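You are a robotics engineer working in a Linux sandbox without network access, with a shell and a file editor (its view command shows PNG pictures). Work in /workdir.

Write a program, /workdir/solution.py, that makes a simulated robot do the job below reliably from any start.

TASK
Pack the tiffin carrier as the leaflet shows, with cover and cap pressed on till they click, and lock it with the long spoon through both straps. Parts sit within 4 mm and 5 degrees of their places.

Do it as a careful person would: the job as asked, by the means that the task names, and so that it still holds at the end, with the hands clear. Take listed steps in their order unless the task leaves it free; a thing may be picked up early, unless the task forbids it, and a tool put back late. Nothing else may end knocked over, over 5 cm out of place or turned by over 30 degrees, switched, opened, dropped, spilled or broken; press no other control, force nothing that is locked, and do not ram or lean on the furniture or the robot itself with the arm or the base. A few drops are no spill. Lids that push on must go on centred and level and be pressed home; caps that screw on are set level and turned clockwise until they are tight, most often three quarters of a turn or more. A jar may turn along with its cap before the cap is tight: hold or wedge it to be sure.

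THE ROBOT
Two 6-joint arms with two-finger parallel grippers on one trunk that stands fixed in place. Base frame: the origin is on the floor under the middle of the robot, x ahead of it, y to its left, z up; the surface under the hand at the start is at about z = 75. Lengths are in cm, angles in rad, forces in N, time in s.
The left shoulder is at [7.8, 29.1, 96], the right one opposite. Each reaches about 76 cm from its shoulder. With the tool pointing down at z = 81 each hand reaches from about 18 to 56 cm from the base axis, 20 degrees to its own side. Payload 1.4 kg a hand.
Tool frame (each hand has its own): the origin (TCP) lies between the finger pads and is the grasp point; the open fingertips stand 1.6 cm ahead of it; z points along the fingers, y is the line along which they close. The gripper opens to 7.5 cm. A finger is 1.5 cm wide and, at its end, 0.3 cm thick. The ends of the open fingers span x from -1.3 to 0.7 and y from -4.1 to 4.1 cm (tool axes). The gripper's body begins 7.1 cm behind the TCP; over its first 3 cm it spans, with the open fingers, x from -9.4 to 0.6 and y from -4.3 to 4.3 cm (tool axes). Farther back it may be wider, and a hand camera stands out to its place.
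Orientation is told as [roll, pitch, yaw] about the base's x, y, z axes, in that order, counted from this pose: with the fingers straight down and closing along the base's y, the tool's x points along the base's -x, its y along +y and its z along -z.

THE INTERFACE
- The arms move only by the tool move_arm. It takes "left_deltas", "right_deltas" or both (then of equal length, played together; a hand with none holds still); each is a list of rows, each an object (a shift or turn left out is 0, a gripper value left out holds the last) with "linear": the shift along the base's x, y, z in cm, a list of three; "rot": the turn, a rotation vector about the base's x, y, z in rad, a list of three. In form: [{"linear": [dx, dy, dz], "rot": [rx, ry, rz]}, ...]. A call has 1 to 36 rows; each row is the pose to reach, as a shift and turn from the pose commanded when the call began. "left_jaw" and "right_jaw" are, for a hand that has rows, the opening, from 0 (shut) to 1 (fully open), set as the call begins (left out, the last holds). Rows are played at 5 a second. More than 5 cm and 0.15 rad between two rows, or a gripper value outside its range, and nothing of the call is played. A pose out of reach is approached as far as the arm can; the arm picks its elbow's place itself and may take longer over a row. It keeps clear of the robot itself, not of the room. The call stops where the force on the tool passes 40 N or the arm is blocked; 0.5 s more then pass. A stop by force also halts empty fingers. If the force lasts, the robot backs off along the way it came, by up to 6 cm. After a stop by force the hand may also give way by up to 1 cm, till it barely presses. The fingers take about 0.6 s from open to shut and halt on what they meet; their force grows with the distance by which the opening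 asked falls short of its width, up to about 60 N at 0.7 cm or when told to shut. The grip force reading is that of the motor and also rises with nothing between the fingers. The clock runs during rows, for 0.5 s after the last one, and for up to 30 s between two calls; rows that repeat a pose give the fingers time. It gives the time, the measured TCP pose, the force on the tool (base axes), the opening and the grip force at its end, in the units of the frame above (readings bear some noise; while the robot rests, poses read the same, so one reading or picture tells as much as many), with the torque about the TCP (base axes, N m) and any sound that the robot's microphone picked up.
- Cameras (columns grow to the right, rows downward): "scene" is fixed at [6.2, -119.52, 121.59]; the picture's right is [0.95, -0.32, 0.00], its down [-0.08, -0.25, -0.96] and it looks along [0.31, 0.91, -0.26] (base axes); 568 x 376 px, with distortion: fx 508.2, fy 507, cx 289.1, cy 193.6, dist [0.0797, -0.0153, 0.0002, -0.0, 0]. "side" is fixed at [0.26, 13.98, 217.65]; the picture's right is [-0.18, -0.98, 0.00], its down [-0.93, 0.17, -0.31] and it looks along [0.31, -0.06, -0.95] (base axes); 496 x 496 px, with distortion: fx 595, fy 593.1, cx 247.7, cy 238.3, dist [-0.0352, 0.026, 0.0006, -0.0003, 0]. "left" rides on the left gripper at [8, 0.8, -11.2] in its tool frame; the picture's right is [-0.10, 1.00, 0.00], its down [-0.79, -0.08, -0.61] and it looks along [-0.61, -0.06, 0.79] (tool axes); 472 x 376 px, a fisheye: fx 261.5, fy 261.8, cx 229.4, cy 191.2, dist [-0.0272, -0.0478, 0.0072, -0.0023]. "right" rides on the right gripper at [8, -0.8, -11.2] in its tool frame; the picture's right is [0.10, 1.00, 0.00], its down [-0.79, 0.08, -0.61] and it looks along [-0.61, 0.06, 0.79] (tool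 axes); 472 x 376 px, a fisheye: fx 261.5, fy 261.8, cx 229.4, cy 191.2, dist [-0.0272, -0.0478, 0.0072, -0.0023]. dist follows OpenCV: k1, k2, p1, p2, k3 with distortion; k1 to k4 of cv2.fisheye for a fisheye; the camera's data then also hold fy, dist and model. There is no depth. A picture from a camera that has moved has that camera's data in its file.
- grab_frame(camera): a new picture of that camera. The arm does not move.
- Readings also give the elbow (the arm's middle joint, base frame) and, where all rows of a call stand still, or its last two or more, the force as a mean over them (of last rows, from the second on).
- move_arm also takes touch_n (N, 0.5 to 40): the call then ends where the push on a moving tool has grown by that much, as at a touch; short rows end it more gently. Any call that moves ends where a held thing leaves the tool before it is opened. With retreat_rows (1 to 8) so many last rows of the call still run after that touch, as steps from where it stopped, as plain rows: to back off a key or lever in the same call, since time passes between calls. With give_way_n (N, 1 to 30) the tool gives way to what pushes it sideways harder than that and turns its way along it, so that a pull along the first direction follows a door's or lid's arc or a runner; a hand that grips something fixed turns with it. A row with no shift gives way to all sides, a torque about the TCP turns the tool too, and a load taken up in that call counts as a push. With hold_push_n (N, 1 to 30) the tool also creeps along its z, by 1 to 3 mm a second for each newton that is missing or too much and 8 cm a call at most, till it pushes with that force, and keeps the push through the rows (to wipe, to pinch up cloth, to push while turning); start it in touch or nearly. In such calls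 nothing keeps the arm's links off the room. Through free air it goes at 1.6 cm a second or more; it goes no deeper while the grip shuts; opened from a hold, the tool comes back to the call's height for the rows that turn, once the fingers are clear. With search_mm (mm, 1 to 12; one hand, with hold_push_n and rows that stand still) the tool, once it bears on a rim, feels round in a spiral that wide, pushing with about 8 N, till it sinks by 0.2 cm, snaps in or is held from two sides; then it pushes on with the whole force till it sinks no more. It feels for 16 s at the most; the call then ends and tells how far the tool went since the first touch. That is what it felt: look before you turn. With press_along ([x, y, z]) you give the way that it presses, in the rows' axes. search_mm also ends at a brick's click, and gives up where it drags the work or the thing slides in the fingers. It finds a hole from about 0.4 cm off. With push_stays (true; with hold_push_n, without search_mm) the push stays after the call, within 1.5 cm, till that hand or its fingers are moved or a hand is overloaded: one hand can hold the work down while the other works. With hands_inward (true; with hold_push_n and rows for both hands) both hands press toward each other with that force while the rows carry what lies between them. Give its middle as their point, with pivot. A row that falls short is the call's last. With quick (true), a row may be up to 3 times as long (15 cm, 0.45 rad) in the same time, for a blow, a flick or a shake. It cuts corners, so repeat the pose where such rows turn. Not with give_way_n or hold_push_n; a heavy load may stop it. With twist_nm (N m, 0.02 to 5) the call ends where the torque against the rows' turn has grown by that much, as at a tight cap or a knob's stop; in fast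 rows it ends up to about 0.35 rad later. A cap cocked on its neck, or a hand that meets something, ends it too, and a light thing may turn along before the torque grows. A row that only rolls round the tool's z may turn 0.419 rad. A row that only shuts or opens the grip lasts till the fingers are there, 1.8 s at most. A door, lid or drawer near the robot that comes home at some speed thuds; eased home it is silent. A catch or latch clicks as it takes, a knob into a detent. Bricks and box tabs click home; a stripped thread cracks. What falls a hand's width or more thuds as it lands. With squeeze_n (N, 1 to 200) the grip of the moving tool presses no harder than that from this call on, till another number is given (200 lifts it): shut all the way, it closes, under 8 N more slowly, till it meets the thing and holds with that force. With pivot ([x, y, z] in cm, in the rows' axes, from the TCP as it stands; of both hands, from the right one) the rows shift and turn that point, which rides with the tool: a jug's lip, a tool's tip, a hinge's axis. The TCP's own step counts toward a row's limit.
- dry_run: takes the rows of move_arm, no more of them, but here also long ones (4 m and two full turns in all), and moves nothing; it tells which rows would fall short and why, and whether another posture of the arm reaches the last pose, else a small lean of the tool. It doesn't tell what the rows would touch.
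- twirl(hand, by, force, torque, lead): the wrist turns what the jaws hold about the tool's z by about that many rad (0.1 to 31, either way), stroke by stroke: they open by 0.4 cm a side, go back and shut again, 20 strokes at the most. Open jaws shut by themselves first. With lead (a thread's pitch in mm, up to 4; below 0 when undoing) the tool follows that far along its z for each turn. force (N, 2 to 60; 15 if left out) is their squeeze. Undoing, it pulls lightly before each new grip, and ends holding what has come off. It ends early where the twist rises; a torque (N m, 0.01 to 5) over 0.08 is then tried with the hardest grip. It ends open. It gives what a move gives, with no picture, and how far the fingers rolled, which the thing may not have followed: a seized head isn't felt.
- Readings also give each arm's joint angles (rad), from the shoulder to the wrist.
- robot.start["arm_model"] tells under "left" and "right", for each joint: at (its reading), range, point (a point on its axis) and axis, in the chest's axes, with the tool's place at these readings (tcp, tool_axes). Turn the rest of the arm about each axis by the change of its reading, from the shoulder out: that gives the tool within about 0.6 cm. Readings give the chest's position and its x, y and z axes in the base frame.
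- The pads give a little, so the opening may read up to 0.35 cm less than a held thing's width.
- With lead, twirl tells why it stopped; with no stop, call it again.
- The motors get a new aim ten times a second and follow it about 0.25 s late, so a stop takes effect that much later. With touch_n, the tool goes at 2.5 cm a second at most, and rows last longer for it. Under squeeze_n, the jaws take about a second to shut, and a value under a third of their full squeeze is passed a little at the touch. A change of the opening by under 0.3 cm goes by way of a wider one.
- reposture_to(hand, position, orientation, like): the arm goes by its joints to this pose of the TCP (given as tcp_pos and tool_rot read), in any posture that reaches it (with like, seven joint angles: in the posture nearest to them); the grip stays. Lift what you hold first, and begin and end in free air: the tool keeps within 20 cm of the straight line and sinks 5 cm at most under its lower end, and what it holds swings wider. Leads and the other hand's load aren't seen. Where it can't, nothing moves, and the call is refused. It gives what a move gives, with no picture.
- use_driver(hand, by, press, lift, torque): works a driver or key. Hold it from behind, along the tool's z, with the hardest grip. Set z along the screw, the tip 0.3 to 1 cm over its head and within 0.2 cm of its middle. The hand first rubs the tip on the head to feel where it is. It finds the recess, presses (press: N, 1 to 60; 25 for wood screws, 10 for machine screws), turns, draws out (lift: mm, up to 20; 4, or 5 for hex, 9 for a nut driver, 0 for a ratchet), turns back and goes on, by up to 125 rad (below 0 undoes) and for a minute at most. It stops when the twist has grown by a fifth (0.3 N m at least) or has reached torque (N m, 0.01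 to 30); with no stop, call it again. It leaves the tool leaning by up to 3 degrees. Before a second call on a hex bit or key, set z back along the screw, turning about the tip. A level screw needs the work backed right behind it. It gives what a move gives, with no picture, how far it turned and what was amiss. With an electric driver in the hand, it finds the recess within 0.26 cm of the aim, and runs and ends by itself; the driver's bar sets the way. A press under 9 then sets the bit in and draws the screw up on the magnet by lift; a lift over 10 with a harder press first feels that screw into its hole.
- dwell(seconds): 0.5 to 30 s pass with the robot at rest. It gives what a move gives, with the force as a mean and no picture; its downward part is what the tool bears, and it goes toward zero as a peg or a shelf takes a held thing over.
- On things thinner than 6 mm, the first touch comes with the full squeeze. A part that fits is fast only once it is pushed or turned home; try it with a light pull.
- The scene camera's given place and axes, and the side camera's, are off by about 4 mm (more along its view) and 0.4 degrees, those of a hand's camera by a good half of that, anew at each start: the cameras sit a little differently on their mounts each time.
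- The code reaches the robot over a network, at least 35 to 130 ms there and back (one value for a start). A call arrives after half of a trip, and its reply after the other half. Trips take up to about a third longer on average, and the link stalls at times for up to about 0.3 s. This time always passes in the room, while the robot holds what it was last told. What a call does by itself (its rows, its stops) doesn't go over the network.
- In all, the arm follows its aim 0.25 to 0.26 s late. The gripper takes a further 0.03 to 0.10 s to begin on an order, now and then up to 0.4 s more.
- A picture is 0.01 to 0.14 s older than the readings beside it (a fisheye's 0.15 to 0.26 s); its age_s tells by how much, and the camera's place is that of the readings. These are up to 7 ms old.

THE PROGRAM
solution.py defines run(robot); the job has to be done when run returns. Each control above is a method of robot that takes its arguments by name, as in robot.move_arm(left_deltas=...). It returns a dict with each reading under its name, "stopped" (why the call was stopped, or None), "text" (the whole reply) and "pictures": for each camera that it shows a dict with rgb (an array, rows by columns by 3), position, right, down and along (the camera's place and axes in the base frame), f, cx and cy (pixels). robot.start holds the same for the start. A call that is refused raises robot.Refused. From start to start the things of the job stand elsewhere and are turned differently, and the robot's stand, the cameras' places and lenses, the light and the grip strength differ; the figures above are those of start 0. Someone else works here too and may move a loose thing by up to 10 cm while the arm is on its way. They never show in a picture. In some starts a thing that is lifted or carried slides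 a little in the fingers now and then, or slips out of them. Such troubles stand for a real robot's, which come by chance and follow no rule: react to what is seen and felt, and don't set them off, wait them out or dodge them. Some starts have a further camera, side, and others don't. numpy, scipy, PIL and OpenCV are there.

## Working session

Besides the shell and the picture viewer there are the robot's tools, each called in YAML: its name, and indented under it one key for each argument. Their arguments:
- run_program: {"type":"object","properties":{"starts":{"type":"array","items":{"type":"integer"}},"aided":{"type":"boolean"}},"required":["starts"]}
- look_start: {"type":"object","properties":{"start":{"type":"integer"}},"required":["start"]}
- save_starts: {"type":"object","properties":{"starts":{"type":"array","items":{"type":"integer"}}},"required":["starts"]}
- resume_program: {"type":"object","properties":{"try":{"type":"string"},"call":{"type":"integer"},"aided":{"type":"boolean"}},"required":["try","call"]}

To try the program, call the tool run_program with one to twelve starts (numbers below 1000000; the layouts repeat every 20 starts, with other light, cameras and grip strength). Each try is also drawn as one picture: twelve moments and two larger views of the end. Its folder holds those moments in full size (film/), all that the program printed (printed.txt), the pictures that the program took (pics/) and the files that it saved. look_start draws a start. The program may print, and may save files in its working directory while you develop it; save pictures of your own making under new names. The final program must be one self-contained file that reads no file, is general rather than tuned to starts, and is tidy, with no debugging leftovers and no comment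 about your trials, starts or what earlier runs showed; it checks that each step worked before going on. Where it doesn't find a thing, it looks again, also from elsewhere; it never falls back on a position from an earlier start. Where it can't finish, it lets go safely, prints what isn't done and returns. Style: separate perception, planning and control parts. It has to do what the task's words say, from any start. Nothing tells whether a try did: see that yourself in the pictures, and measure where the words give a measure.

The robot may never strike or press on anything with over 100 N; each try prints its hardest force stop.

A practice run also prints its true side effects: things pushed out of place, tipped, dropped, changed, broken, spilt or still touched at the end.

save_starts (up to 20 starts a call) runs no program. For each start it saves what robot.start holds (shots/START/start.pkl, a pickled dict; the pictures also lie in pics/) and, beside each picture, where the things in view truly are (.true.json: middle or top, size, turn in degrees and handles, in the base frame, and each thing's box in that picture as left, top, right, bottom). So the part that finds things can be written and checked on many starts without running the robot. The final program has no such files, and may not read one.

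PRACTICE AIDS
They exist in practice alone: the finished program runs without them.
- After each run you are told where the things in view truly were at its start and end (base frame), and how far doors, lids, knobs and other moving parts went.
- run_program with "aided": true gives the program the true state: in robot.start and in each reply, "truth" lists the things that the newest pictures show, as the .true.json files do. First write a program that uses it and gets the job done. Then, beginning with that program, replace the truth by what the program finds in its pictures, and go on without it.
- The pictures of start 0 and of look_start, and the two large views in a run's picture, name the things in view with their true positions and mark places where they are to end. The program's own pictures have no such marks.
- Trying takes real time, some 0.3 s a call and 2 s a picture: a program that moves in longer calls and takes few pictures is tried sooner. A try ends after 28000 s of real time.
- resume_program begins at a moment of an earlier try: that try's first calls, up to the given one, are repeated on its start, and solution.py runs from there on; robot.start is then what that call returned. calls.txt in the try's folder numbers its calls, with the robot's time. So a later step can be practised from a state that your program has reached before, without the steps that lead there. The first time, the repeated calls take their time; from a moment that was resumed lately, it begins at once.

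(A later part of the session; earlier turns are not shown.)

```bash
cd /workdir && cat src/e_kinematics.py src/f_world.py src/g_find.py
```

```text
# ======================================================================================
# The arm's joints: heading, three pitches, the wrist's swing and its roll.
# ======================================================================================

def about(axis, angles):
    """Turns about the x, y or z axis (0, 1, 2) for an array of angles."""
    i, j = (axis + 1) % 3, (axis + 2) % 3
    R = np.zeros(np.shape(angles) + (3, 3))
    R[..., axis, axis] = 1
    R[..., i, i] = R[..., j, j] = np.cos(angles)
    R[..., j, i] = np.sin(angles)
    R[..., i, j] = -R[..., j, i]
    return R


class Kinematics:
    AXES = (2, 1, 1, 1, 0, 2)
    LINK_MASSES = (0.0, 1.5, 1.0, 0.45, 0.4, 0.7)

    def __init__(self, start, hand):
        model, chest = start['arm_model'][hand], np.array(start['chest position'], float)
        used = [i for i, axis in enumerate(model['axis']) if np.linalg.norm(axis) > 0.5]
        points, axes = np.array(model['point'])[used] + chest, unit(np.array(model['axis'])[used])
        tool = pose(np.array(model['tcp']) + chest, Rotation.from_matrix(np.array(model['tool_axes']).T).as_matrix())
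        wrist = points[5] + axes[5] * ((points[4] - points[5]) @ axes[5])
        self.base = np.array([points[0, 0], points[0, 1], points[1, 2]])
        self.links = [np.linalg.norm(points[1] - self.base) * X]
        self.links += [np.linalg.norm(b - a) * Z for a, b in ((points[1], points[2]), (points[2], points[3]), (points[3], wrist))]
        self.links += [0 * Z, -apply(inverse(tool), wrist) * (1, 0, 1)]
        joints = self.solve(tool)
        sense = np.sign((self.chain(joints)[2] * axes).sum(1))
        spare = np.array(model['range'])[used] - np.array(model['at'])[used, None]
        self.limits = np.sort(joints[:, None] + sense[:, None] * spare, axis=1)

    def chain(self, joints):
        """The tool's pose, and the place and axis of each joint."""
        joints = np.asarray(joints, float)
        R, at = np.eye(3), self.base + np.zeros(joints.shape[:-1] + (3,))
        points, axes = [], []
        for i, axis in enumerate(self.AXES):
            R = R @ about(axis, joints[..., i])
            points.append(at)
            axes.append(R[..., axis])
            at = at + R @ self.links[i]
        tool = np.zeros(joints.shape[:-1] + (4, 4))
        tool[..., :3, :3], tool[..., :3, 3], tool[..., 3, 3] = R, at, 1
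        return tool, np.stack(points, -2), np.stack(axes, -2)

    def tool(self, joints):
        return self.chain(joints)[0]

    def solve(self, tool):
        """The joints for tool poses; out of reach the elbow's angle is below zero."""
        R = tool[..., :3, :3]
        wrist = tool[..., :3, 3] - R @ self.links[5] - self.base
        heading = np.arctan2(wrist[..., 1], wrist[..., 0])
        M = about(2, -heading) @ R
        pitch = np.arctan2(M[..., 0, 2], M[..., 2, 2]) % (2 * np.pi)
        upper, fore, short = (self.links[i][2] for i in (1, 2, 3))
        out = np.hypot(wrist[..., 0], wrist[..., 1]) - self.links[0][0] - short * np.sin(pitch)
        up = wrist[..., 2] - short * np.cos(pitch)
        cos = (out ** 2 + up ** 2 - upper ** 2 - fore ** 2) / (2 * upper * fore)
        elbow = np.where(cos > 1, 1 - cos, np.arccos(np.clip(cos, -1, 1)))
        shoulder = np.arctan2(out, up) - np.arctan2(fore * np.sin(elbow), upper + fore * np.cos(elbow))
        return np.stack([heading, shoulder, elbow, pitch - shoulder - elbow,
                         -np.arcsin(np.clip(M[..., 1, 2], -1, 1)), np.arctan2(M[..., 1, 0], M[..., 1, 1])], -1)

    def room(self, joints):
        """How far the nearest joint is from its limit; a nearly straight elbow counts as one."""
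        spare = np.minimum(joints - self.limits[:, 0], self.limits[:, 1] - joints).min(-1)
        return np.minimum(spare, 0.6 * (joints[..., 2] - 0.25))

    def jacobian(self, joints):
        """The tool's twist for each joint."""
        tool, points, axes = self.chain(joints)
        R = tool[:3, :3]
        return np.vstack([(np.cross(axes, tool[:3, 3] - points) @ R).T, (axes @ R).T])

    def weight_torques(self, joints, load):
        """Roughly what the links and a load (kg) at the tool put on each joint, in N m."""
        tool, points, axes = self.chain(joints)
        centres = np.vstack([(points[:5] + points[1:]) / 2, apply(tool, (-4.2, 0, -9.5)), tool[:3, 3]])
        masses = np.append(self.LINK_MASSES, load)
        return np.array([-0.0981 * axes[j] @ np.cross(masses[j:] @ (centres[j:] - points[j]), Z) for j in range(6)])


# ======================================================================================
# Perception 3: one Kalman filter for the arms' hidden errors and the poses of all things.
# ======================================================================================

HANDS = ('left', 'right')


def spread_of(shift, rise, tilt, yaw):
    return np.diag(np.square([shift, shift, rise, tilt, tilt, yaw]))


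class Posture:
    """What an arm reads at one moment, and the side from which each joint came."""

    def __init__(self, joints, side, opening, load=0.0):
        self.joints, self.side, self.opening, self.load = np.array(joints), np.array(side), opening, load


class View:
    """A hand camera's picture with the postures of both arms."""

    def __init__(self, picture, postures):
        self.picture, self.hand, self.postures = picture, picture.camera, postures


class World:
    """Poses are kept in the axes of a parent: the room (None), a hand or another thing."""
    OFFSET, SAG, PLAY, DRIFT, MOUNT, BASE = (slice(6 * i, 6 * i + 6) for i in range(6))
    ERRORS = np.array([[0, 0, 0, 0, 0, 0], [0, 0.8, 1.0, 1.8, 4, 0], [-2.6, -1.0, -0.6, -0.4, -1.4, -0.4],
                       [0, 0, 0, 0, 0, 0], [0, 0, 0, -3, 0, 0], [0, 0, 0, 0, -15, 0]]).ravel() * 1e-3
    DOUBTS = np.array([[10, 10, 10, 35, 30, 42], [0, 0.7, 0.8, 2.5, 2.5, 2.5], [0.5, 0.5, 0.5, 0.6, 0.6, 0.6],
                       [0.8, 0.8, 1, 1.3, 1.3, 1.3], [170, 170, 200, 4, 4, 4], [1100, 800, 500, 5, 7, 0]]).ravel() * 1e-3
    FLOOR = spread_of(0.025, 0.04, 0.005, 0.004)

    def __init__(self, kinematics, mounts, postures):
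        self.kinematics, self.mounts, self.postures = kinematics, mounts, dict(postures)
        self.errors = {hand: self.ERRORS.copy() for hand in HANDS}
        self.index = {hand: slice(36 * i, 36 * i + 36) for i, hand in enumerate(HANDS)}
        self.index.update({name: slice(72 + 6 * i, 78 + 6 * i) for i, name in enumerate(SHAPES)})
        self.spread = np.diag(np.concatenate([self.DOUBTS, self.DOUBTS, np.zeros(6 * len(SHAPES))]) ** 2)
        self.local, self.parent = {}, {}
        for hand in HANDS:
            ahead = pose(kinematics[hand].base + (32, 0, -11), TOOL_DOWN)
            self.postures[hand] = Posture(kinematics[hand].solve(ahead), np.zeros(6), 0)
            self.tell(None, hand, ahead, (0.4, 0.4, 0.4, 1, 1, 1))
        self.postures = dict(postures)

    def copy(self):
        other = copy.copy(self)
        other.postures = dict(self.postures)
        other.errors = {hand: errors.copy() for hand, errors in self.errors.items()}
        other.spread, other.local, other.parent = self.spread.copy(), dict(self.local), dict(self.parent)
        return other

    def adopt(self, other):
        self.__dict__.update(other.__dict__)

    def assume(self, postures):
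        """The arms are now in these postures; the unexplained part of their errors fades with the way gone."""
        for hand, posture in postures.items():
            way = np.linalg.norm(posture.joints - self.postures[hand].joints)
            kept = np.exp(-way / 0.4 - (0.08 if way > 1e-4 else 0))
            drift = np.arange(len(self.spread))[self.index[hand]][self.DRIFT]
            self.errors[hand][self.DRIFT] *= kept
            self.spread[drift] *= kept
            self.spread[:, drift] *= kept
            self.spread[drift, drift] += (1 - kept ** 2) * self.DOUBTS[self.DRIFT] ** 2
            self.postures[hand] = posture

    def _causes(self, hand, posture):
        torques = self.kinematics[hand].weight_torques(posture.joints, posture.load)
        return np.hstack([np.eye(6), np.diag(torques), np.diag(posture.side), np.eye(6)])

    def joint_error(self, hand, posture=None):
        return self._causes(hand, posture or self.postures[hand]) @ self.errors[hand][:24]

    def true_joints(self, hand):
        return self.postures[hand].joints + self.joint_error(hand)

    def mount(self, hand):
        return twisted(self.mounts[hand], self.errors[hand][self.MOUNT])

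    def stand(self, hand):
        """Carries poses from the axes of the arm's own model into the room."""
        foot = pose(self.kinematics[hand].base)
        return twisted(foot, self.errors[hand][self.BASE]) @ inverse(foot)

    def pose(self, name):
        """The pose in the room of a thing or a hand."""
        if name is None:
            return np.eye(4)
        if name in HANDS:
            return self.stand(name) @ self.kinematics[name].tool(self.true_joints(name))
        return self.pose(self.parent[name]) @ self.local[name]

    def camera(self, hand):
        return self.pose(hand) @ self.mount(hand)

    def _slope(self, name):
        """How the twist of a pose follows from the filter's unknowns."""
        if name in self.local:
            slope = adjoint(inverse(self.local[name])) @ self._slope(self.parent[name])
            slope[:, self.index[name]] += np.eye(6)
            return slope
        slope = np.zeros((6, len(self.spread)))
        if name is not None:
            arm, joints, own = self.kinematics[name], self.true_joints(name), slope[:, self.index[name]]
            own[:, :24] = arm.jacobian(joints) @ self._causes(name, self.postures[name])
            own[:, self.BASE] = adjoint(inverse(arm.tool(joints)) @ pose(arm.base))
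        return slope

    def _between(self, base, name):
        relative = inverse(self.pose(base)) @ self.pose(name)
        return relative, self._slope(name) - adjoint(inverse(relative)) @ self._slope(base)

    def between(self, base, name):
        """A thing's pose in the axes of another, with its covariance."""
        relative, slope = self._between(base, name)
        return relative, slope @ self.spread @ slope.T

    def _from_camera(self, hand, name):
        relative, slope = self._between(hand, name)
        relative = inverse(self.mount(hand)) @ relative
        slope[:, self.index[hand]][:, self.MOUNT] -= adjoint(inverse(relative))
        return relative, slope

    def put(self, name, local, spread, parent=None):
        """Starts a thing afresh."""
        index = self.index[name]
        self.spread[index] = self.spread[:, index] = 0
        self.spread[index, index] = spread
        self.local[name], self.parent[name] = local, parent

    def turn_about(self, name, yaw):
        """Turns a thing's estimate about its own upright axis."""
        change, index = upright((0, 0, 0), yaw), self.index[name]
        lever = adjoint(inverse(change))
        self.local[name] = self.local[name] @ change
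        self.spread[index] = lever @ self.spread[index]
        self.spread[:, index] = self.spread[:, index] @ lever.T

    def over_boards(self, points):
        """How far inside the nearest board's edge each point is."""
        inside = np.full(np.shape(points)[:-1], -np.inf)
        for board in BOARDS:
            if board in self.local:
                off = np.abs(apply(inverse(self.local[board]), points)[..., :2]) - BOARD_HALF
                inside = np.maximum(inside, -np.linalg.norm(np.maximum(off, 0), axis=-1) - np.minimum(off.max(-1), 0))
        return inside

    def rest_height(self, name, place):
        """The height at which a round thing stands level here; None where it may lean on a board's edge."""
        inside = self.over_boards(place[:3, 3])
        return TABLE + BOARD if inside > 1.0 else TABLE if inside < -RADII[name] - 0.7 else None

    def settle(self, name):
        """Takes in that a thing stands level on the table or a board, unless it plainly does not."""
        place, spread = self.between(None, name)
        height = TABLE + SPOON_REST if name == 'spoon' else TABLE if name in BOARDS else self.rest_height(name, place)
        if height is None and name == 'frame':
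            height = TABLE
        if height is not None and abs(height - place[2, 3]) < 0.1 + 3 * np.sqrt(spread[2, 2]) and tilt_of(place) < 0.15:
            self.tell(None, name, upright((*place[:2, 3], height), yaw_of(place)), (9, 9, 0.03, 0.003, 0.003, 9))

    def forget(self, name):
        for child in self.children(name):
            self.attach(child, None)
        del self.local[name], self.parent[name]

    def children(self, name):
        return [child for child, parent in self.parent.items() if parent == name]

    def attach(self, name, parent):
        """From now on the thing rides with this parent."""
        relative, slope = self._between(parent, name)
        change = np.eye(len(self.spread))
        change[self.index[name]] = slope
        self.spread = change @ self.spread @ change.T
        self.local[name], self.parent[name] = relative, parent

    def loosen(self, name, spread, about_pose=None):
        """The thing may have moved, by a twist of its own pose or of another pose in its axes."""
        lever = np.eye(6) if about_pose is None else adjoint(about_pose)
        self.spread[self.index[name], self.index[name]] += lever @ spread @ lever.T

    def _correct(self, slope, pull, shrink):
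        cross = self.spread @ slope.T
        step = cross @ pull
        self.spread -= cross @ shrink @ cross.T
        self.spread = (self.spread + self.spread.T) / 2
        for hand in HANDS:
            self.errors[hand] += step[self.index[hand]]
        for name in self.local:
            self.local[name] = twisted(self.local[name], step[self.index[name]])

    def tell(self, base, name, relative, doubts):
        """Takes in that a thing has this pose in the axes of another, each twist component within its doubt."""
        expected, slope = self._between(base, name)
        shrink = np.linalg.inv(slope @ self.spread @ slope.T + np.diag(np.square(doubts)))
        self._correct(slope, shrink @ twist_between(expected, relative), shrink)

    def hider(self, hand, but=None):
        """Tells which points, in the camera's axes, lie behind a gripper or a thing."""
        camera = self.camera(hand)
        blockers = [(Shape([], hand_solids(self.postures[h].opening)[:7 if h == hand else None]), self.pose(h)) for h in HANDS]
        blockers += [(SHAPES[name], self.pose(name)) for name in self.local if name != but and name not in BOARDS]

        def hidden(points):
            behind = np.zeros(len(points), bool)
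            for shape, place in blockers:
                seen_from = inverse(place) @ camera
                behind |= shape.hides(apply(seen_from, points), seen_from[:3, 3], margin=0.2)
            return behind
        return hidden

    def fit(self, view, name):
        """Fits a thing where the filter expects it; None if too little of it would be in sight."""
        expected, slope = self._from_camera(view.hand, name)
        margin = -250 if name in BOARDS else -70
        if expected[2, 3] < 0 or not view.picture.holds(view.picture.project(expected[:3, 3]), margin):
            return None
        spread = slope @ self.spread @ slope.T + self.FLOOR
        hidden = self.hider(view.hand, name)
        fit = fit_shape(view.picture, SHAPES[name], expected, spread, hidden)
        if fit is None or fit.count < 20:
            return None
        off = twist_between(expected, fit.relative)
        fit.surprise = float(off @ np.linalg.solve(spread, off))
        fit.likeness = view.picture.likeness(SHAPES[name], fit.relative, hidden)
        return fit

    def accept(self, view, name, fit):
        expected, slope = self._from_camera(view.hand, name)
        spread = slope @ self.spread @ slope.T + self.FLOOR
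        pull = np.linalg.solve(spread, twist_between(expected, fit.relative))
        self._correct(slope, pull, np.linalg.solve(np.eye(6) + fit.information @ spread, fit.information))


# ======================================================================================
# Perception 4: searching whole pictures for a thing, and testing each lead in all views.
# ======================================================================================

class Layer:
    """A picture laid onto a level plane, with its edges as complex numbers of doubled direction."""

    def __init__(self, picture, camera, z, step, nearer=0.0):
        self.picture, self.step = picture, step
        self.places = np.stack(np.meshgrid(np.arange(14, 74, step), camera[1, 3] + np.arange(-42, 42, step), [z], indexing='ij'), -1)[:, :, 0]
        self.rays = self.places - camera[:3, 3]
        pixels = picture.project((self.rays - nearer * unit(self.rays * (1, 1, 0))) @ camera[:3, :3])
        self.seen = picture.holds(pixels) & (np.linalg.norm(self.rays, axis=-1) < -3.2 * self.rays[..., 2])
        self.rgb = np.maximum(picture.sample(pixels, picture.smooth), 0)

    def edges(self, blur):
        log = np.log(self.rgb + 25)
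        slope = cv2.Sobel(log, -1, 0, 1, scale=0.25) + 1j * cv2.Sobel(log, -1, 1, 0, scale=0.25)
        doubled = (slope * slope).mean(-1)
        field = doubled / (np.abs(doubled) + 0.05 ** 2) * self.seen
        return (cv2.GaussianBlur(field.real, (0, 0), blur) + 1j * cv2.GaussianBlur(field.imag, (0, 0), blur)).astype(np.complex64)

    def colour(self, patch):
        return (patch.likeness(self.picture.tones(self.rgb)) * self.seen).astype(np.float32)

    def uprights(self):
        """Edges that run toward the point under the camera, as those of upright things do."""
        across = -np.exp(-2j * np.arctan2(self.rays[..., 1], self.rays[..., 0]))
        return cv2.dilate((self.edges(0.7) * across).real.astype(np.float32), np.ones((3, 3)))


def gathered(field, offsets, factors):
    """At each place, the mean of the field at some offsets (in cells) from it."""
    offsets = np.rint(offsets[:, :2]).astype(int)
    pad = np.abs(offsets).max()
    padded, (rows, columns) = np.pad(field, pad), field.shape
    total = sum(f * padded[i:i + rows, j:j + columns] for (i, j), f in zip(offsets + pad, factors))
    return total.real / len(offsets)


def leads_in(picture, camera, name, allowed):
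    """The two likeliest poses of a thing at allowed places, in the camera's axes, each with a score."""
    shape, step = SHAPES[name], 0.6 if name in BOARDS else 0.3
    floor = TABLE + (0 if name in BOARDS else SPOON_REST if name == 'spoon' else BOARD / 2)
    points, normals = shape.sketch
    layer = Layer(picture, camera, floor + points[0, 2], step)
    edges = layer.edges(1.3 if name in BOARDS else 0.7)
    patches = [patch for patch in shape.patches if patch.normals[0, 2] > 0.5]
    colours = [Layer(picture, camera, floor + patch.points[0, 2], step).colour(patch) for patch in patches]

    def score_at(yaw):
        R = turn(Z * yaw).T / step
        factors = np.exp(-2j * (np.arctan2(normals[:, 1], normals[:, 0]) + yaw)).astype(np.complex64)
        score = np.maximum(gathered(edges, points @ R, factors), 0)
        for patch, colour in zip(patches, colours):
            score *= gathered(colour, patch.points @ R, itertools.repeat(1))
        return score

    if name == 'frame':
        plate, yaws = cv2.dilate(score_at(0), np.ones((3, 3))), np.arange(0, np.pi, 0.1)
        straps = np.mean([Layer(picture, camera, TABLE + z, step).uprights() for z in np.arange(2, 14, 2.2)], 0)
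        offsets = [turn(Z * yaw)[:, 0] * np.mean(STRAP_FACES) / step for yaw in yaws]
        scores = [plate * np.minimum(gathered(straps, o[None], [1]), gathered(straps, -o[None], [1])) for o in offsets]
    else:
        yaws = np.arange(0, np.pi if name in BOARDS else 2 * np.pi if name == 'spoon' else 0.01, 0.07)
        scores = [score_at(yaw) for yaw in yaws]
    best, headings, leads = np.max(scores, 0) * allowed(layer.places), np.argmax(scores, 0), []
    if name in TINS:
        best *= 0.4 + cv2.blur(Layer(picture, camera, floor + 1.2, step, TIN_RADIUS).colour(shape.patches[-1]), (3, 3))
    for _ in range(2):
        cell = np.unravel_index(np.argmax(best), best.shape)
        place = layer.places[cell]
        leads.append((float(best[cell]), inverse(camera) @ upright((place[0], place[1], floor), yaws[headings[cell]])))
        best[np.linalg.norm(layer.places - place, axis=-1) < (15 if name in BOARDS else 3)] = 0
    return leads


GOOD = 0.55


def quality(fit):
    """From 0 to 1: how well a fit's edges and colours agree with the picture."""
    return 0.0 if fit is None else fit.share() * min(1.0, fit.likeness / 0.4) * min(1.0, 25 / (fit.surprise + 1e-9))


class Finder:
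    MOST_LEADS = 10

    def __init__(self, world):
        self.world = world

    def find(self, name, views, near=None):
        """Searches the views for a thing, if need be only around a place; tells whether it is now in the world."""
        world, now = self.world, dict(self.world.postures)
        if name in world.local:
            world.forget(name)
        leads = []
        for view in views:
            world.assume(view.postures)
            found = leads_in(view.picture, world.camera(view.hand), name, lambda places: self._allowed(name, places, near))
            leads += [(score, view, relative) for score, relative in found if score > 0.02]
        leads.sort(key=lambda lead: -lead[0])
        best, most, explained = None, 0.15, []
        for score, view, relative in leads[:self.MOST_LEADS]:
            if sum(self._same(trial, name, view, relative) for trial in explained) >= 2:
                continue
            trial = world.copy()
            evidence = self._test(trial, name, view, relative, views)
            if evidence > 0.5:
                explained.append(trial)
            if evidence > most:
                best, most = trial, evidence
        if best is not None:
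            world.adopt(best)
            world.settle(name)
        world.assume(now)
        self.evidence = most
        return best is not None

    def _allowed(self, name, places, near):
        world = self.world
        allowed = np.ones(places.shape[:-1], bool)
        for other in world.local:
            if (other in BOARDS) == (name in BOARDS) and other != 'spoon' and world.parent[other] is None:
                allowed &= np.linalg.norm(places[..., :2] - world.pose(other)[:2, 3], axis=-1) > RADII.get(other, 15)
        if near is not None:
            return allowed & (np.linalg.norm(places[..., :2] - near[:2], axis=-1) < 20)
        return allowed & (world.over_boards(places) > 0) if name == 'spoon' else allowed

    @staticmethod
    def _same(trial, name, view, relative):
        trial.assume(view.postures)
        return np.linalg.norm((trial.camera(view.hand) @ relative - trial.pose(name))[:2, 3]) < 3.5

    def _test(self, trial, name, view, relative, views):
        """Takes a lead for true and sums up how much the views speak for or against it."""
        trial.assume(view.postures)
        place = trial.camera(view.hand) @ relative
        trial.put(name, place, self._doubt(trial, name, place))
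        trial.tell(view.hand, name, inverse(trial.pose(view.hand)) @ place, (0.9, 0.9, 1.5, 1, 1, 0.15))
        if name in EARED or name == 'frame':
            self._turn_to_ears(trial, name, view)
        evidence = 0.0
        for other in sorted(views, key=lambda v: np.linalg.norm(v.picture.given[:3, 3] - place[:3, 3]) * (v is not view)):
            trial.assume(other.postures)
            fit = trial.fit(other, name)
            if quality(fit) > GOOD:
                trial.accept(other, name, fit)
            elif other is view:
                return 0.0
            if fit is not None:
                evidence += (quality(fit) - 0.48) * min(1.0, fit.scan.weight.sum() / 40)
        return evidence

    @staticmethod
    def _doubt(world, name, place):
        if name in BOARDS:
            return spread_of(10, 0.02, 0.001, 1)
        if name == 'spoon':
            return spread_of(10, 0.05, 0.005, 1)
        return spread_of(10, 0.5, 0.2 if world.rest_height(name, place) is None else 0.02, 0.001 if name in ROUND else 1)

    @staticmethod
    def _turn_to_ears(trial, name, view):
        fit = trial.fit(view, name)
        if fit is None:
            return
        hidden, spread = trial.hider(view.hand, name), spread_of(0.1, 0.1, 0.015, 0.12)
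        fits = [fit_shape(view.picture, SHAPES[name], fit.relative @ upright((0, 0, 0), yaw), spread, hidden)
                for yaw in np.arange(12) * np.pi / 12]
        best = max(filter(None, fits), key=lambda f: f.share() + f.share(EARS), default=fit)
        trial.turn_about(name, yaw_of(inverse(trial.pose(name)) @ trial.camera(view.hand) @ best.relative))
```

```bash
cd /workdir && cat src/h_grips.py src/i_plan.py
```

```text
# ======================================================================================
# Planning 1: where the parts belong, how they can be gripped, and what room they take.
# ======================================================================================

ORDER = ('dal', 'cover', 'rice', 'bread', 'pot', 'cap', 'lid', 'spoon')
SEATS = {'dal': ('frame', (0, 0, PLATE)), 'cover': ('dal', (0, 0, 2.3)), 'rice': ('frame', (0, 0, PLATE + TIN_HEIGHT)),
         'bread': ('frame', (0, 0, PLATE + 2 * TIN_HEIGHT)), 'pot': ('bread', (0, 0, 0.2)), 'cap': ('pot', (0, 0, 1.9)),
         'lid': ('frame', (0, 0, PLATE + 3 * TIN_HEIGHT)), 'spoon': ('frame', (1.5, 0, sum(SLOT) / 2))}
WIDTHS = {'frame': 0.3, 'cover': 2 * KNOB_RADIUS, 'cap': 2 * CAP_RADIUS, 'pot': 2 * POT_RADIUS, 'lid': 0.64,
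          'spoon': 2 * BOWL_RADII[1], **{tin: 0.3 for tin in TINS}}
MASSES = {'frame': 0.15, 'cover': 0.02, 'cap': 0.01, 'pot': 0.03, 'lid': 0.08, 'spoon': 0.03, **{tin: 0.2 for tin in TINS}}
GRIP_SPARE, RELEASE_SPARE = 2.0, 1.0


def grip_at(point, heading, lean, tip, roll=0.0):
    """The tool's pose with its pads on a point and its fingertips at a height."""
    R = tool_axes(heading, lean, roll)
    height = tip + 1.6 * np.cos(lean) + 0.7 * abs(np.sin(lean)) + 2 * abs(np.sin(roll))
    return pose(point + R[:, 2] * (height - point[2]) / R[2, 2], R)


@functools.lru_cache(None)
def grips_of(name):
    """Tool poses in the thing's axes, and a cost for how much less sure each grip is."""
    leans, sides, grips = (0.0, 0.15, 0.3, 0.45, 0.6, 0.75), (np.pi / 2, -np.pi / 2), []
    if name in TINS:
        for side, off, way, lean in itertools.product(sides, (-0.35, -0.17, 0, 0.17, 0.35), sides, leans):
            wall = turn(Z * (side + off)) @ (4.62, 0, 3.3)
            grips.append((grip_at(wall, side + off + way, lean, 2.5), abs(off) + 3 * (lean - 0.3) ** 2))
    elif name in ROUND:
        height, tips = {'cover': (0.9, (0.4,)), 'cap': (0.6, (0.22, 0.4)), 'pot': (1.9, (1.2, 1.6))}[name]
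        for heading, lean, tip in itertools.product(np.arange(24) * np.pi / 12, leans, tips):
            grips.append((grip_at(Z * height, heading, lean, tip), 4 * (lean - 0.2) ** 2 + 3 * (tip - tips[0])))
    elif name == 'lid':
        grips = [(grip_at(Z * LID_BAR, way, lean, 2.2), 3 * (lean - 0.2) ** 2) for way in sides for lean in leans]
    elif name == 'frame':
        for x, way, lean in itertools.product((1, -1), sides, leans + (0.9,)):
            grips.append((grip_at(np.array([x * np.mean(STRAP_FACES), 0, 12.8]), way, lean, 11.6), 3 * (lean - 0.3) ** 2))
    else:
        for off, lean, roll, tip in itertools.product((0, 0.3, -0.3, 0.55, -0.55), leans[2:], (0, 0.15, -0.15), (-1.0, -0.4)):
            grips.append((grip_at(BOWL, np.pi + off, lean, tip, roll), 3 * abs(off) + 3 * (lean - 0.45) ** 2 + 6 * abs(roll) + 2 * (tip + 1)))
    return np.array([grip for grip, _ in grips]), np.array([cost for _, cost in grips])


@functools.lru_cache(None)
def cloud_of(name):
    """Points on those parts of a thing that a hand could run into."""
    if name == 'frame':
        heights = np.linspace(0.6, STRAP_TOP, 19)
        return np.vstack([corners((5.65, -5.65), (-0.8, 0.8), heights), ring(PLATE_RADIUS, PLATE, 16)])
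    if name == 'spoon':
        return np.vstack([spaced((SPOON_TIP, 0, 0.1), (5, 0, 0.1), 0.8), ring(1, 0, 10) * BOWL_RADII + BOWL])
    if name == 'lid':
        return np.vstack([ring(LID_RADIUS, 0.5, 24), corners((6.2, -6.2), (-1.2, 1.2), (0.7,)),
                          corners((0,), np.linspace(-2.3, 2.3, 6), (2.4, LID_BAR + 0.3))])
    if name in TINS:
        return np.vstack([ring(TIN_RADIUS, TIN_HEIGHT, 32), ring(TIN_RADIUS, 1.5, 16), corners((6.2, -6.2), (-1.2, 1.2), TIN_EARS[1:])])
    if name == 'cover':
        return np.vstack([ring(COVER_RADIUS, 0.2, 24), ring(KNOB_RADIUS, KNOB_TOP, 6)])
    return np.vstack([ring(RADII[name], POT_HEIGHT if name == 'pot' else CAP_HEIGHT, 12), ring(RADII[name], 0.3, 6)])


@functools.lru_cache(None)
def bulk_of(name):
    """A convex solid around a thing."""
    points = cloud_of(name)
    outline = points[ConvexHull(points[:, :2]).vertices][::2 if name != 'spoon' else 1]
    ends = points[np.abs(points[:, 0]) > 5.5]
    zs = (-0.5, 0.3) if name == 'spoon' else (0, points[:, 2].max())
    return Block(np.vstack([np.vstack([outline, ends]) * (1, 1, 0) + Z * z for z in zs]))


def seat_poses(name):
    """The equally good poses of a part in the axes of what it sits on."""
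    yaws = np.arange(24) * np.pi / 12 if name in ROUND else (0, np.pi)
    return np.array([upright((0, 0, 0), yaw) @ pose(SEATS[name][1]) for yaw in yaws])


def run_up(name):
    """The straight way by which a part comes to its seat, from its start to the seat, in the part's axes."""
    if name == 'spoon':
        return X * (STRAP_FACES[1] - SPOON_TIP - SEATS[name][1][0] + 2.0)
    height, base = 0.0, name
    while base != 'frame':
        base, height = SEATS[base][0], height + SEATS[base][1][2]
    return Z * (STRAP_TOP + 1.2 - height)


# ======================================================================================
# Planning 2: choosing hands, grips, free spots and routes.
# ======================================================================================

def gaps(solids, places, points):
    """For each place of a set of convex solids, about how far the nearest of some points is."""
    centre = places[:, :3, 3].mean(0)
    points = points[np.linalg.norm(points - centre, axis=1) < 24 + np.linalg.norm(places[:, :3, 3] - centre, axis=1).max()]
    if not len(points):
        return np.full(len(places), np.inf)
    local = ((points - places[:, None, :3, 3]) @ places[:, :3, :3]).astype(np.float32).transpose(2, 0, 1)
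    nearest = [functools.reduce(np.maximum, (a * local[0] + b * local[1] + c * local[2] + d for a, b, c, d in solid.planes.astype(np.float32)))
               for solid in solids]
    return np.min(nearest, (0, 2))


def vertices(solids, places):
    points = np.vstack([solid.points[solid.hull.vertices] for solid in solids])
    return points @ places[:, :3, :3].transpose(0, 2, 1) + places[:, None, :3, 3]


def tightness(gap, least, comfortable):
    """No cost where there is comfortable room, 3 at the least room, endless below that."""
    return np.where(gap > least, 3 * np.square(np.clip((comfortable - gap) / (comfortable - least), 0, 1)), np.inf)


class Transfer:
    def __init__(self, name, hand, grip, goal, cost):
        self.name, self.hand, self.grip, self.goal, self.cost = name, hand, grip, goal, cost


class Planner:
    HOVER = 6.0
    WRIST = Block(corners((-13.2, -1.5), (-3.7, 3.7), (-24, -14)))

    def __init__(self, world):
        self.world = world

    def joints(self, hand, tools):
        """The true joint angles for tool poses in the room."""
        return self.world.kinematics[hand].solve(inverse(self.world.stand(hand)) @ tools)

    def room(self, hand, tools):
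        return self.world.kinematics[hand].room(self.joints(hand, tools) - self.world.joint_error(hand))

    def strain(self, hand, tools):
        return tightness(self.room(hand, tools), 0.06, 0.35)

    def obstacles(self, but=()):
        world = self.world
        clouds = [apply(world.pose(name), cloud_of(name)) for name in world.local
                  if name not in BOARDS and name not in but and world.parent[name] not in HANDS]
        return np.vstack(clouds + [np.zeros((0, 3))])

    def floor_gap(self, points):
        return (points[..., 2] - TABLE - BOARD * (self.world.over_boards(points) > -0.25)).min(-1)

    def far_edge(self, y):
        """Beyond the boards stand other things, which are not mapped."""
        ends = np.array([apply(self.world.pose(board), SHAPES[board].solids[0].points) for board in BOARDS])
        order = np.argsort(ends[:, :, 1].mean(1))
        return np.interp(y, ends[order, :, 1].mean(1), ends[order, :, 0].max(1))

    def trespass(self, points):
        beyond = points[..., 0] - self.far_edge(points[..., 1]) - 1 - 0.4 * np.maximum(points[..., 2] - TABLE - 10, 0)
        return 0.15 * np.square(np.maximum(beyond, 0)).max(-1)

    def crowding(self, tools, opening, points):
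        solids = hand_solids(opening)
        body = vertices(solids[4:], tools)
        return (tightness(gaps(solids, tools, points), 0.2, 1.8) + tightness(self.floor_gap(body), 0.8, 3) + self.trespass(body)
                + tightness(self.floor_gap(vertices(solids[:4], tools)), 0.08, 0.15))

    def effort(self, name, places, way, spare, points=None):
        """The cost, by hand, place and grip, of holding a thing anywhere on a straight way from these places."""
        tools = places[:, None] @ grips_of(name)[0]
        ways = np.broadcast_to(way, (len(places), 3))[:, None] + 0 * tools[..., :3, 3]
        _, first, back = np.unique(np.round(tools.reshape(-1, 16), 2) + 0.0, axis=0, return_index=True, return_inverse=True)
        shape, tools, ways = tools.shape[:2], tools.reshape(-1, 4, 4)[first], ways.reshape(-1, 3)[first]

        def at(share, chosen=slice(None)):
            moved = tools[chosen].copy()
            moved[:, :3, 3] += share * ways[chosen]
            return moved
        costs = np.array([np.maximum(self.strain(hand, at(0)), self.strain(hand, at(1))) for hand in HANDS])
        useful = np.isfinite(costs).any(0)
        if points is not None and useful.any():
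            shares = np.linspace(0, 1, int(np.linalg.norm(ways[0]) / 2.5) + 2)
            costs[:, useful] += np.max([self.crowding(at(share, useful), WIDTHS[name] + spare, points) for share in shares], 0)
        return costs[:, back.ravel()].reshape((2,) + shape)

    def picking(self, name, places, points):
        return self.effort(name, places, Z * (1.0 if name == 'frame' else self.HOVER), GRIP_SPARE, points) + grips_of(name)[1]

    def seating(self, name, base, points):
        seats = base @ seat_poses(name)
        return seats, self.effort(name, seats, seats[:, :3, :3] @ run_up(name), RELEASE_SPARE, points)

    @staticmethod
    def _best(name, costs, goals):
        hand, goal, grip = np.unravel_index(np.argmin(costs), costs.shape)
        cost = float(costs[hand, goal, grip])
        return Transfer(name, HANDS[hand], grips_of(name)[0][grip], goals[goal], cost) if np.isfinite(cost) else None

    def to_seat(self, name):
        """The best way to take a part straight to its seat, or None."""
        points = self.obstacles(but=[name])
        seats, costs = self.seating(name, self.world.pose(SEATS[name][0]), points)
        return self._best(name, costs + self.picking(name, self.world.pose(name)[None], points), seats)

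    def to_any(self, name, goals, extra):
        """The best way to put a thing down at one of some goals, each with a cost of its own."""
        points = self.obstacles(but=[name])
        costs = self.picking(name, self.world.pose(name)[None], points) + extra[:, None]
        rough = (costs + self.effort(name, goals, Z * 3.0, RELEASE_SPARE)).min((0, 2))
        chosen = np.argsort(rough)[:12]
        return self._best(name, costs[:, chosen] + self.effort(name, goals[chosen], Z * 3.0, RELEASE_SPARE, points), goals[chosen])

    def spots(self, name, step, but=()):
        """Level places on the table or a board, each with its distance from the nearest other thing."""
        world = self.world
        boards = np.vstack([apply(world.pose(board), SHAPES[board].solids[0].points) for board in BOARDS])
        low, high = boards.min(0), boards.max(0)
        places = corners(np.arange(low[0] + 2.5, high[0], step), np.arange(low[1] + 4, high[1] - 4, step), (TABLE,))
        inside, radius = world.over_boards(places), RADII[name] + 0.8
        places[:, 2] += BOARD * (inside > 0)
        places = places[(np.abs(inside) > radius) & (places[:, 0] < self.far_edge(places[:, 1]) - radius - 1)]
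        others = self.obstacles(but=[name, *but])
        return places, np.linalg.norm(places[:, None, :2] - others[:, :2], axis=-1).min(1, initial=50) - RADII[name]

    def station_costs(self, stations):
        """For poses of the frame: how hard it is to bring every part there."""
        world, total = self.world, np.zeros(len(stations))
        loose = [name for name in ORDER if world.parent.get(name, 'frame') is None]
        middle = upright((36, 0, TABLE), np.pi / 2)
        for name in loose:
            lift = pose(Z * (STRAP_TOP + 1.2 - run_up(name)[2] - SEATS[name][1][2])) if name != 'spoon' else np.eye(4)
            seats = lift @ seat_poses(name)[::3 if name in ROUND else 1]
            ways = seats[:, :3, :3] @ run_up(name)
            tools = (middle @ seats)[:, None] @ grips_of(name)[0]
            fitting = self.crowding(tools.reshape(-1, 4, 4), WIDTHS[name] + RELEASE_SPARE, apply(middle, cloud_of('frame'))).reshape(tools.shape[:2])
            picking = self.picking(name, world.pose(name)[None], self.obstacles(but=[name, 'frame']))
            fixed = picking + fitting
            relayed = grips_of(name)[1] + fitting + 5
            options = np.minimum(fixed, relayed)
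            for h, hand in enumerate(HANDS):
                best = np.argsort(options[h].ravel())[:150]
                seat, grip = np.unravel_index(best, options[h].shape)
                tools = stations[:, None] @ (seats[seat] @ grips_of(name)[0][grip])
                lifted = tools.copy()
                lifted[..., :3, 3] += ways[seat] @ stations[:, :3, :3].transpose(0, 2, 1)
                cost = (options[h].ravel()[best] + np.maximum(self.strain(hand, tools), self.strain(hand, lifted))).min(1)
                easiest = cost if h == 0 else np.minimum(easiest, cost)
            total += np.minimum(easiest, 30)
        return total

    def arm_points(self, hand):
        """Points on a hand, on what it holds and on its forearm."""
        world = self.world
        tool, joints, _ = world.kinematics[hand].chain(world.true_joints(hand))
        links = [spaced(a, b, 3) + side for a, b in zip(joints[2:4], joints[3:5]) for side in 4 * np.vstack([np.eye(3), -np.eye(3)])]
        held = [apply(world.pose(name), cloud_of(name)) for name in world.children(hand)]
        return np.vstack([vertices(hand_solids(world.postures[hand].opening), world.pose(hand)[None])[0], *links, *held])

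    def clearance(self, hand, tools, opening, points):
        """The least room, at each pose, around a hand and what it holds."""
        solids = hand_solids(opening)
        unrolled = np.array([tool @ upright((-4.4, 0, 0), -roll) @ pose(4.4 * X) for tool, roll in zip(tools, self.joints(hand, tools)[:, 5])])
        room = [gaps(solids, tools, points), gaps([self.WRIST], unrolled, points), self.floor_gap(vertices(solids, tools))]
        for name in self.world.children(hand):
            places = tools @ self.world.local[name]
            room += [gaps([bulk_of(name)], places, points), self.floor_gap(vertices([bulk_of(name)], places))]
        return np.min(room, 0)

    def route(self, hand, target, opening):
        """Tool poses from here to a target: up, round the arm's foot and down, as low as the things allow."""
        start, foot = self.world.pose(hand), self.world.kinematics[hand].base
        points = np.vstack([self.obstacles(), self.arm_points(other_hand(hand))])
        (a0, r0, z0, yaw0, tilt0), (a1, r1, z1, yaw1, tilt1) = polar(start, foot), polar(target, foot)
        retilt, best, least = turn_of(tilt0.T @ tilt1), None, np.inf
        ends = np.minimum(self.clearance(hand, np.array([start, target]), opening, points), 1.0)
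        rise = 0.25 if self.world.children(hand) else 0.05
        options = {(max(h, z0), min(r, r0), max(h, z1), min(r, r1)) for h in (0, 85, 88, 91, 94, 97, 100) for r in (99, 44, 36, 28)}
        for cost, (h0, near0, h1, near1) in sorted((rise * (o[0] + o[2]) - 0.05 * (o[1] + o[3]), o) for o in options):
            if cost >= least:
                break
            keys = np.array([[a0, r0, z0, 0], [a0, near0, h0, 0], [a1, near1, h1, 1], [a1, r1, z1, 1]])
            steps = rounded(keys, (40, 1, 1, 1 + 12 * abs(yaw1 - yaw0) + 20 * np.linalg.norm(retilt)))
            tools = np.array([pose((foot[0] + r * np.cos(a), foot[1] + r * np.sin(a), z),
                                   turn(Z * (a + yaw0 + s * (yaw1 - yaw0))) @ tilt0 @ turn(s * retilt)) for a, r, z, s in steps])
            room = self.room(hand, tools)
            if room.min() < min(0.03, room[0] - 0.01, room[-1] - 0.01):
                continue
            along = np.linspace(0, 1, len(tools))
            gap = self.clearance(hand, tools, opening, points)
            wanted = np.minimum(ends[0] + 0.25 * along * len(tools), ends[1] + 0.25 * along[::-1] * len(tools))
            if (gap < np.minimum(wanted, 1.0) - 0.3).any():
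                continue
            cost += 0.6 * np.square(np.maximum(np.minimum(wanted, 3.0) - gap, 0)).sum()
            cost += self.trespass(vertices(hand_solids(opening)[4:], tools)).mean()
            if cost < least:
                best, least = tools, cost
        return best

    def viewpoints(self, hand, point, distance, count=1):
        """Tool poses, from different sides, from which the camera sees a point clear of the fingers."""
        world, foot = self.world, self.world.kinematics[hand].base
        outward = np.arctan2(*(point - foot)[1::-1])
        tools, costs = [], []
        for yaw, lean, farther in itertools.product(np.linspace(-1.5, 1.5, 11), (0.1, 0.3, 0.5, 0.7), (0, 5, 10, 16)):
            R = tool_axes(outward + yaw, lean)
            tools.append(pose(point - R @ (world.mounts[hand][:3, 3] + (distance + farther) * unit(np.array([-0.27, 0, 1]))), R))
            costs.append(0.2 * abs(yaw) + 0.2 * farther + lean)
        tools, chosen = np.array(tools), []
        points = np.vstack([self.obstacles(), self.arm_points(other_hand(hand))])
        costs = costs + self.strain(hand, tools) + tightness(self.clearance(hand, tools, world.postures[hand].opening, points), 2, 4)
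        costs += 0.2 * np.maximum(24 - np.linalg.norm(tools[:, :2, 3] - foot[:2], axis=1), 0)
        while len(chosen) < count and np.isfinite(costs.min()):
            chosen.append(tools[np.argmin(costs)])
            costs[np.abs(tools[:, :3, 1] @ chosen[-1][:3, 1]) > 0.8] = np.inf
        return chosen


def other_hand(hand):
    return HANDS[hand == HANDS[0]]


def polar(tool, foot):
    """Bearing, distance and height from the arm's foot, the heading beyond that bearing, and the tilt that is left."""
    x, y = tool[:2, 3] - foot[:2]
    bearing, heading = np.arctan2(y, x), np.arctan2(-tool[0, 1], tool[1, 1])
    return bearing, np.hypot(x, y), tool[2, 3], wrap(heading - bearing), turn(-Z * heading) @ tool[:3, :3]


def rounded(keys, scales):
    """Steps of about a centimetre through key points, with the corners rounded."""
    lengths = np.append(0, np.cumsum(np.linalg.norm(np.diff(keys, axis=0) * scales, axis=1) + 1e-6))
    at = np.linspace(0, lengths[-1], int(lengths[-1]) + 3)
    steps = np.stack([np.interp(at, lengths, column) for column in keys.T], -1)
    for _ in range(3):
        steps[1:-1] = (steps[:-2] + steps[1:-1] + steps[2:]) / 3
    return steps
```

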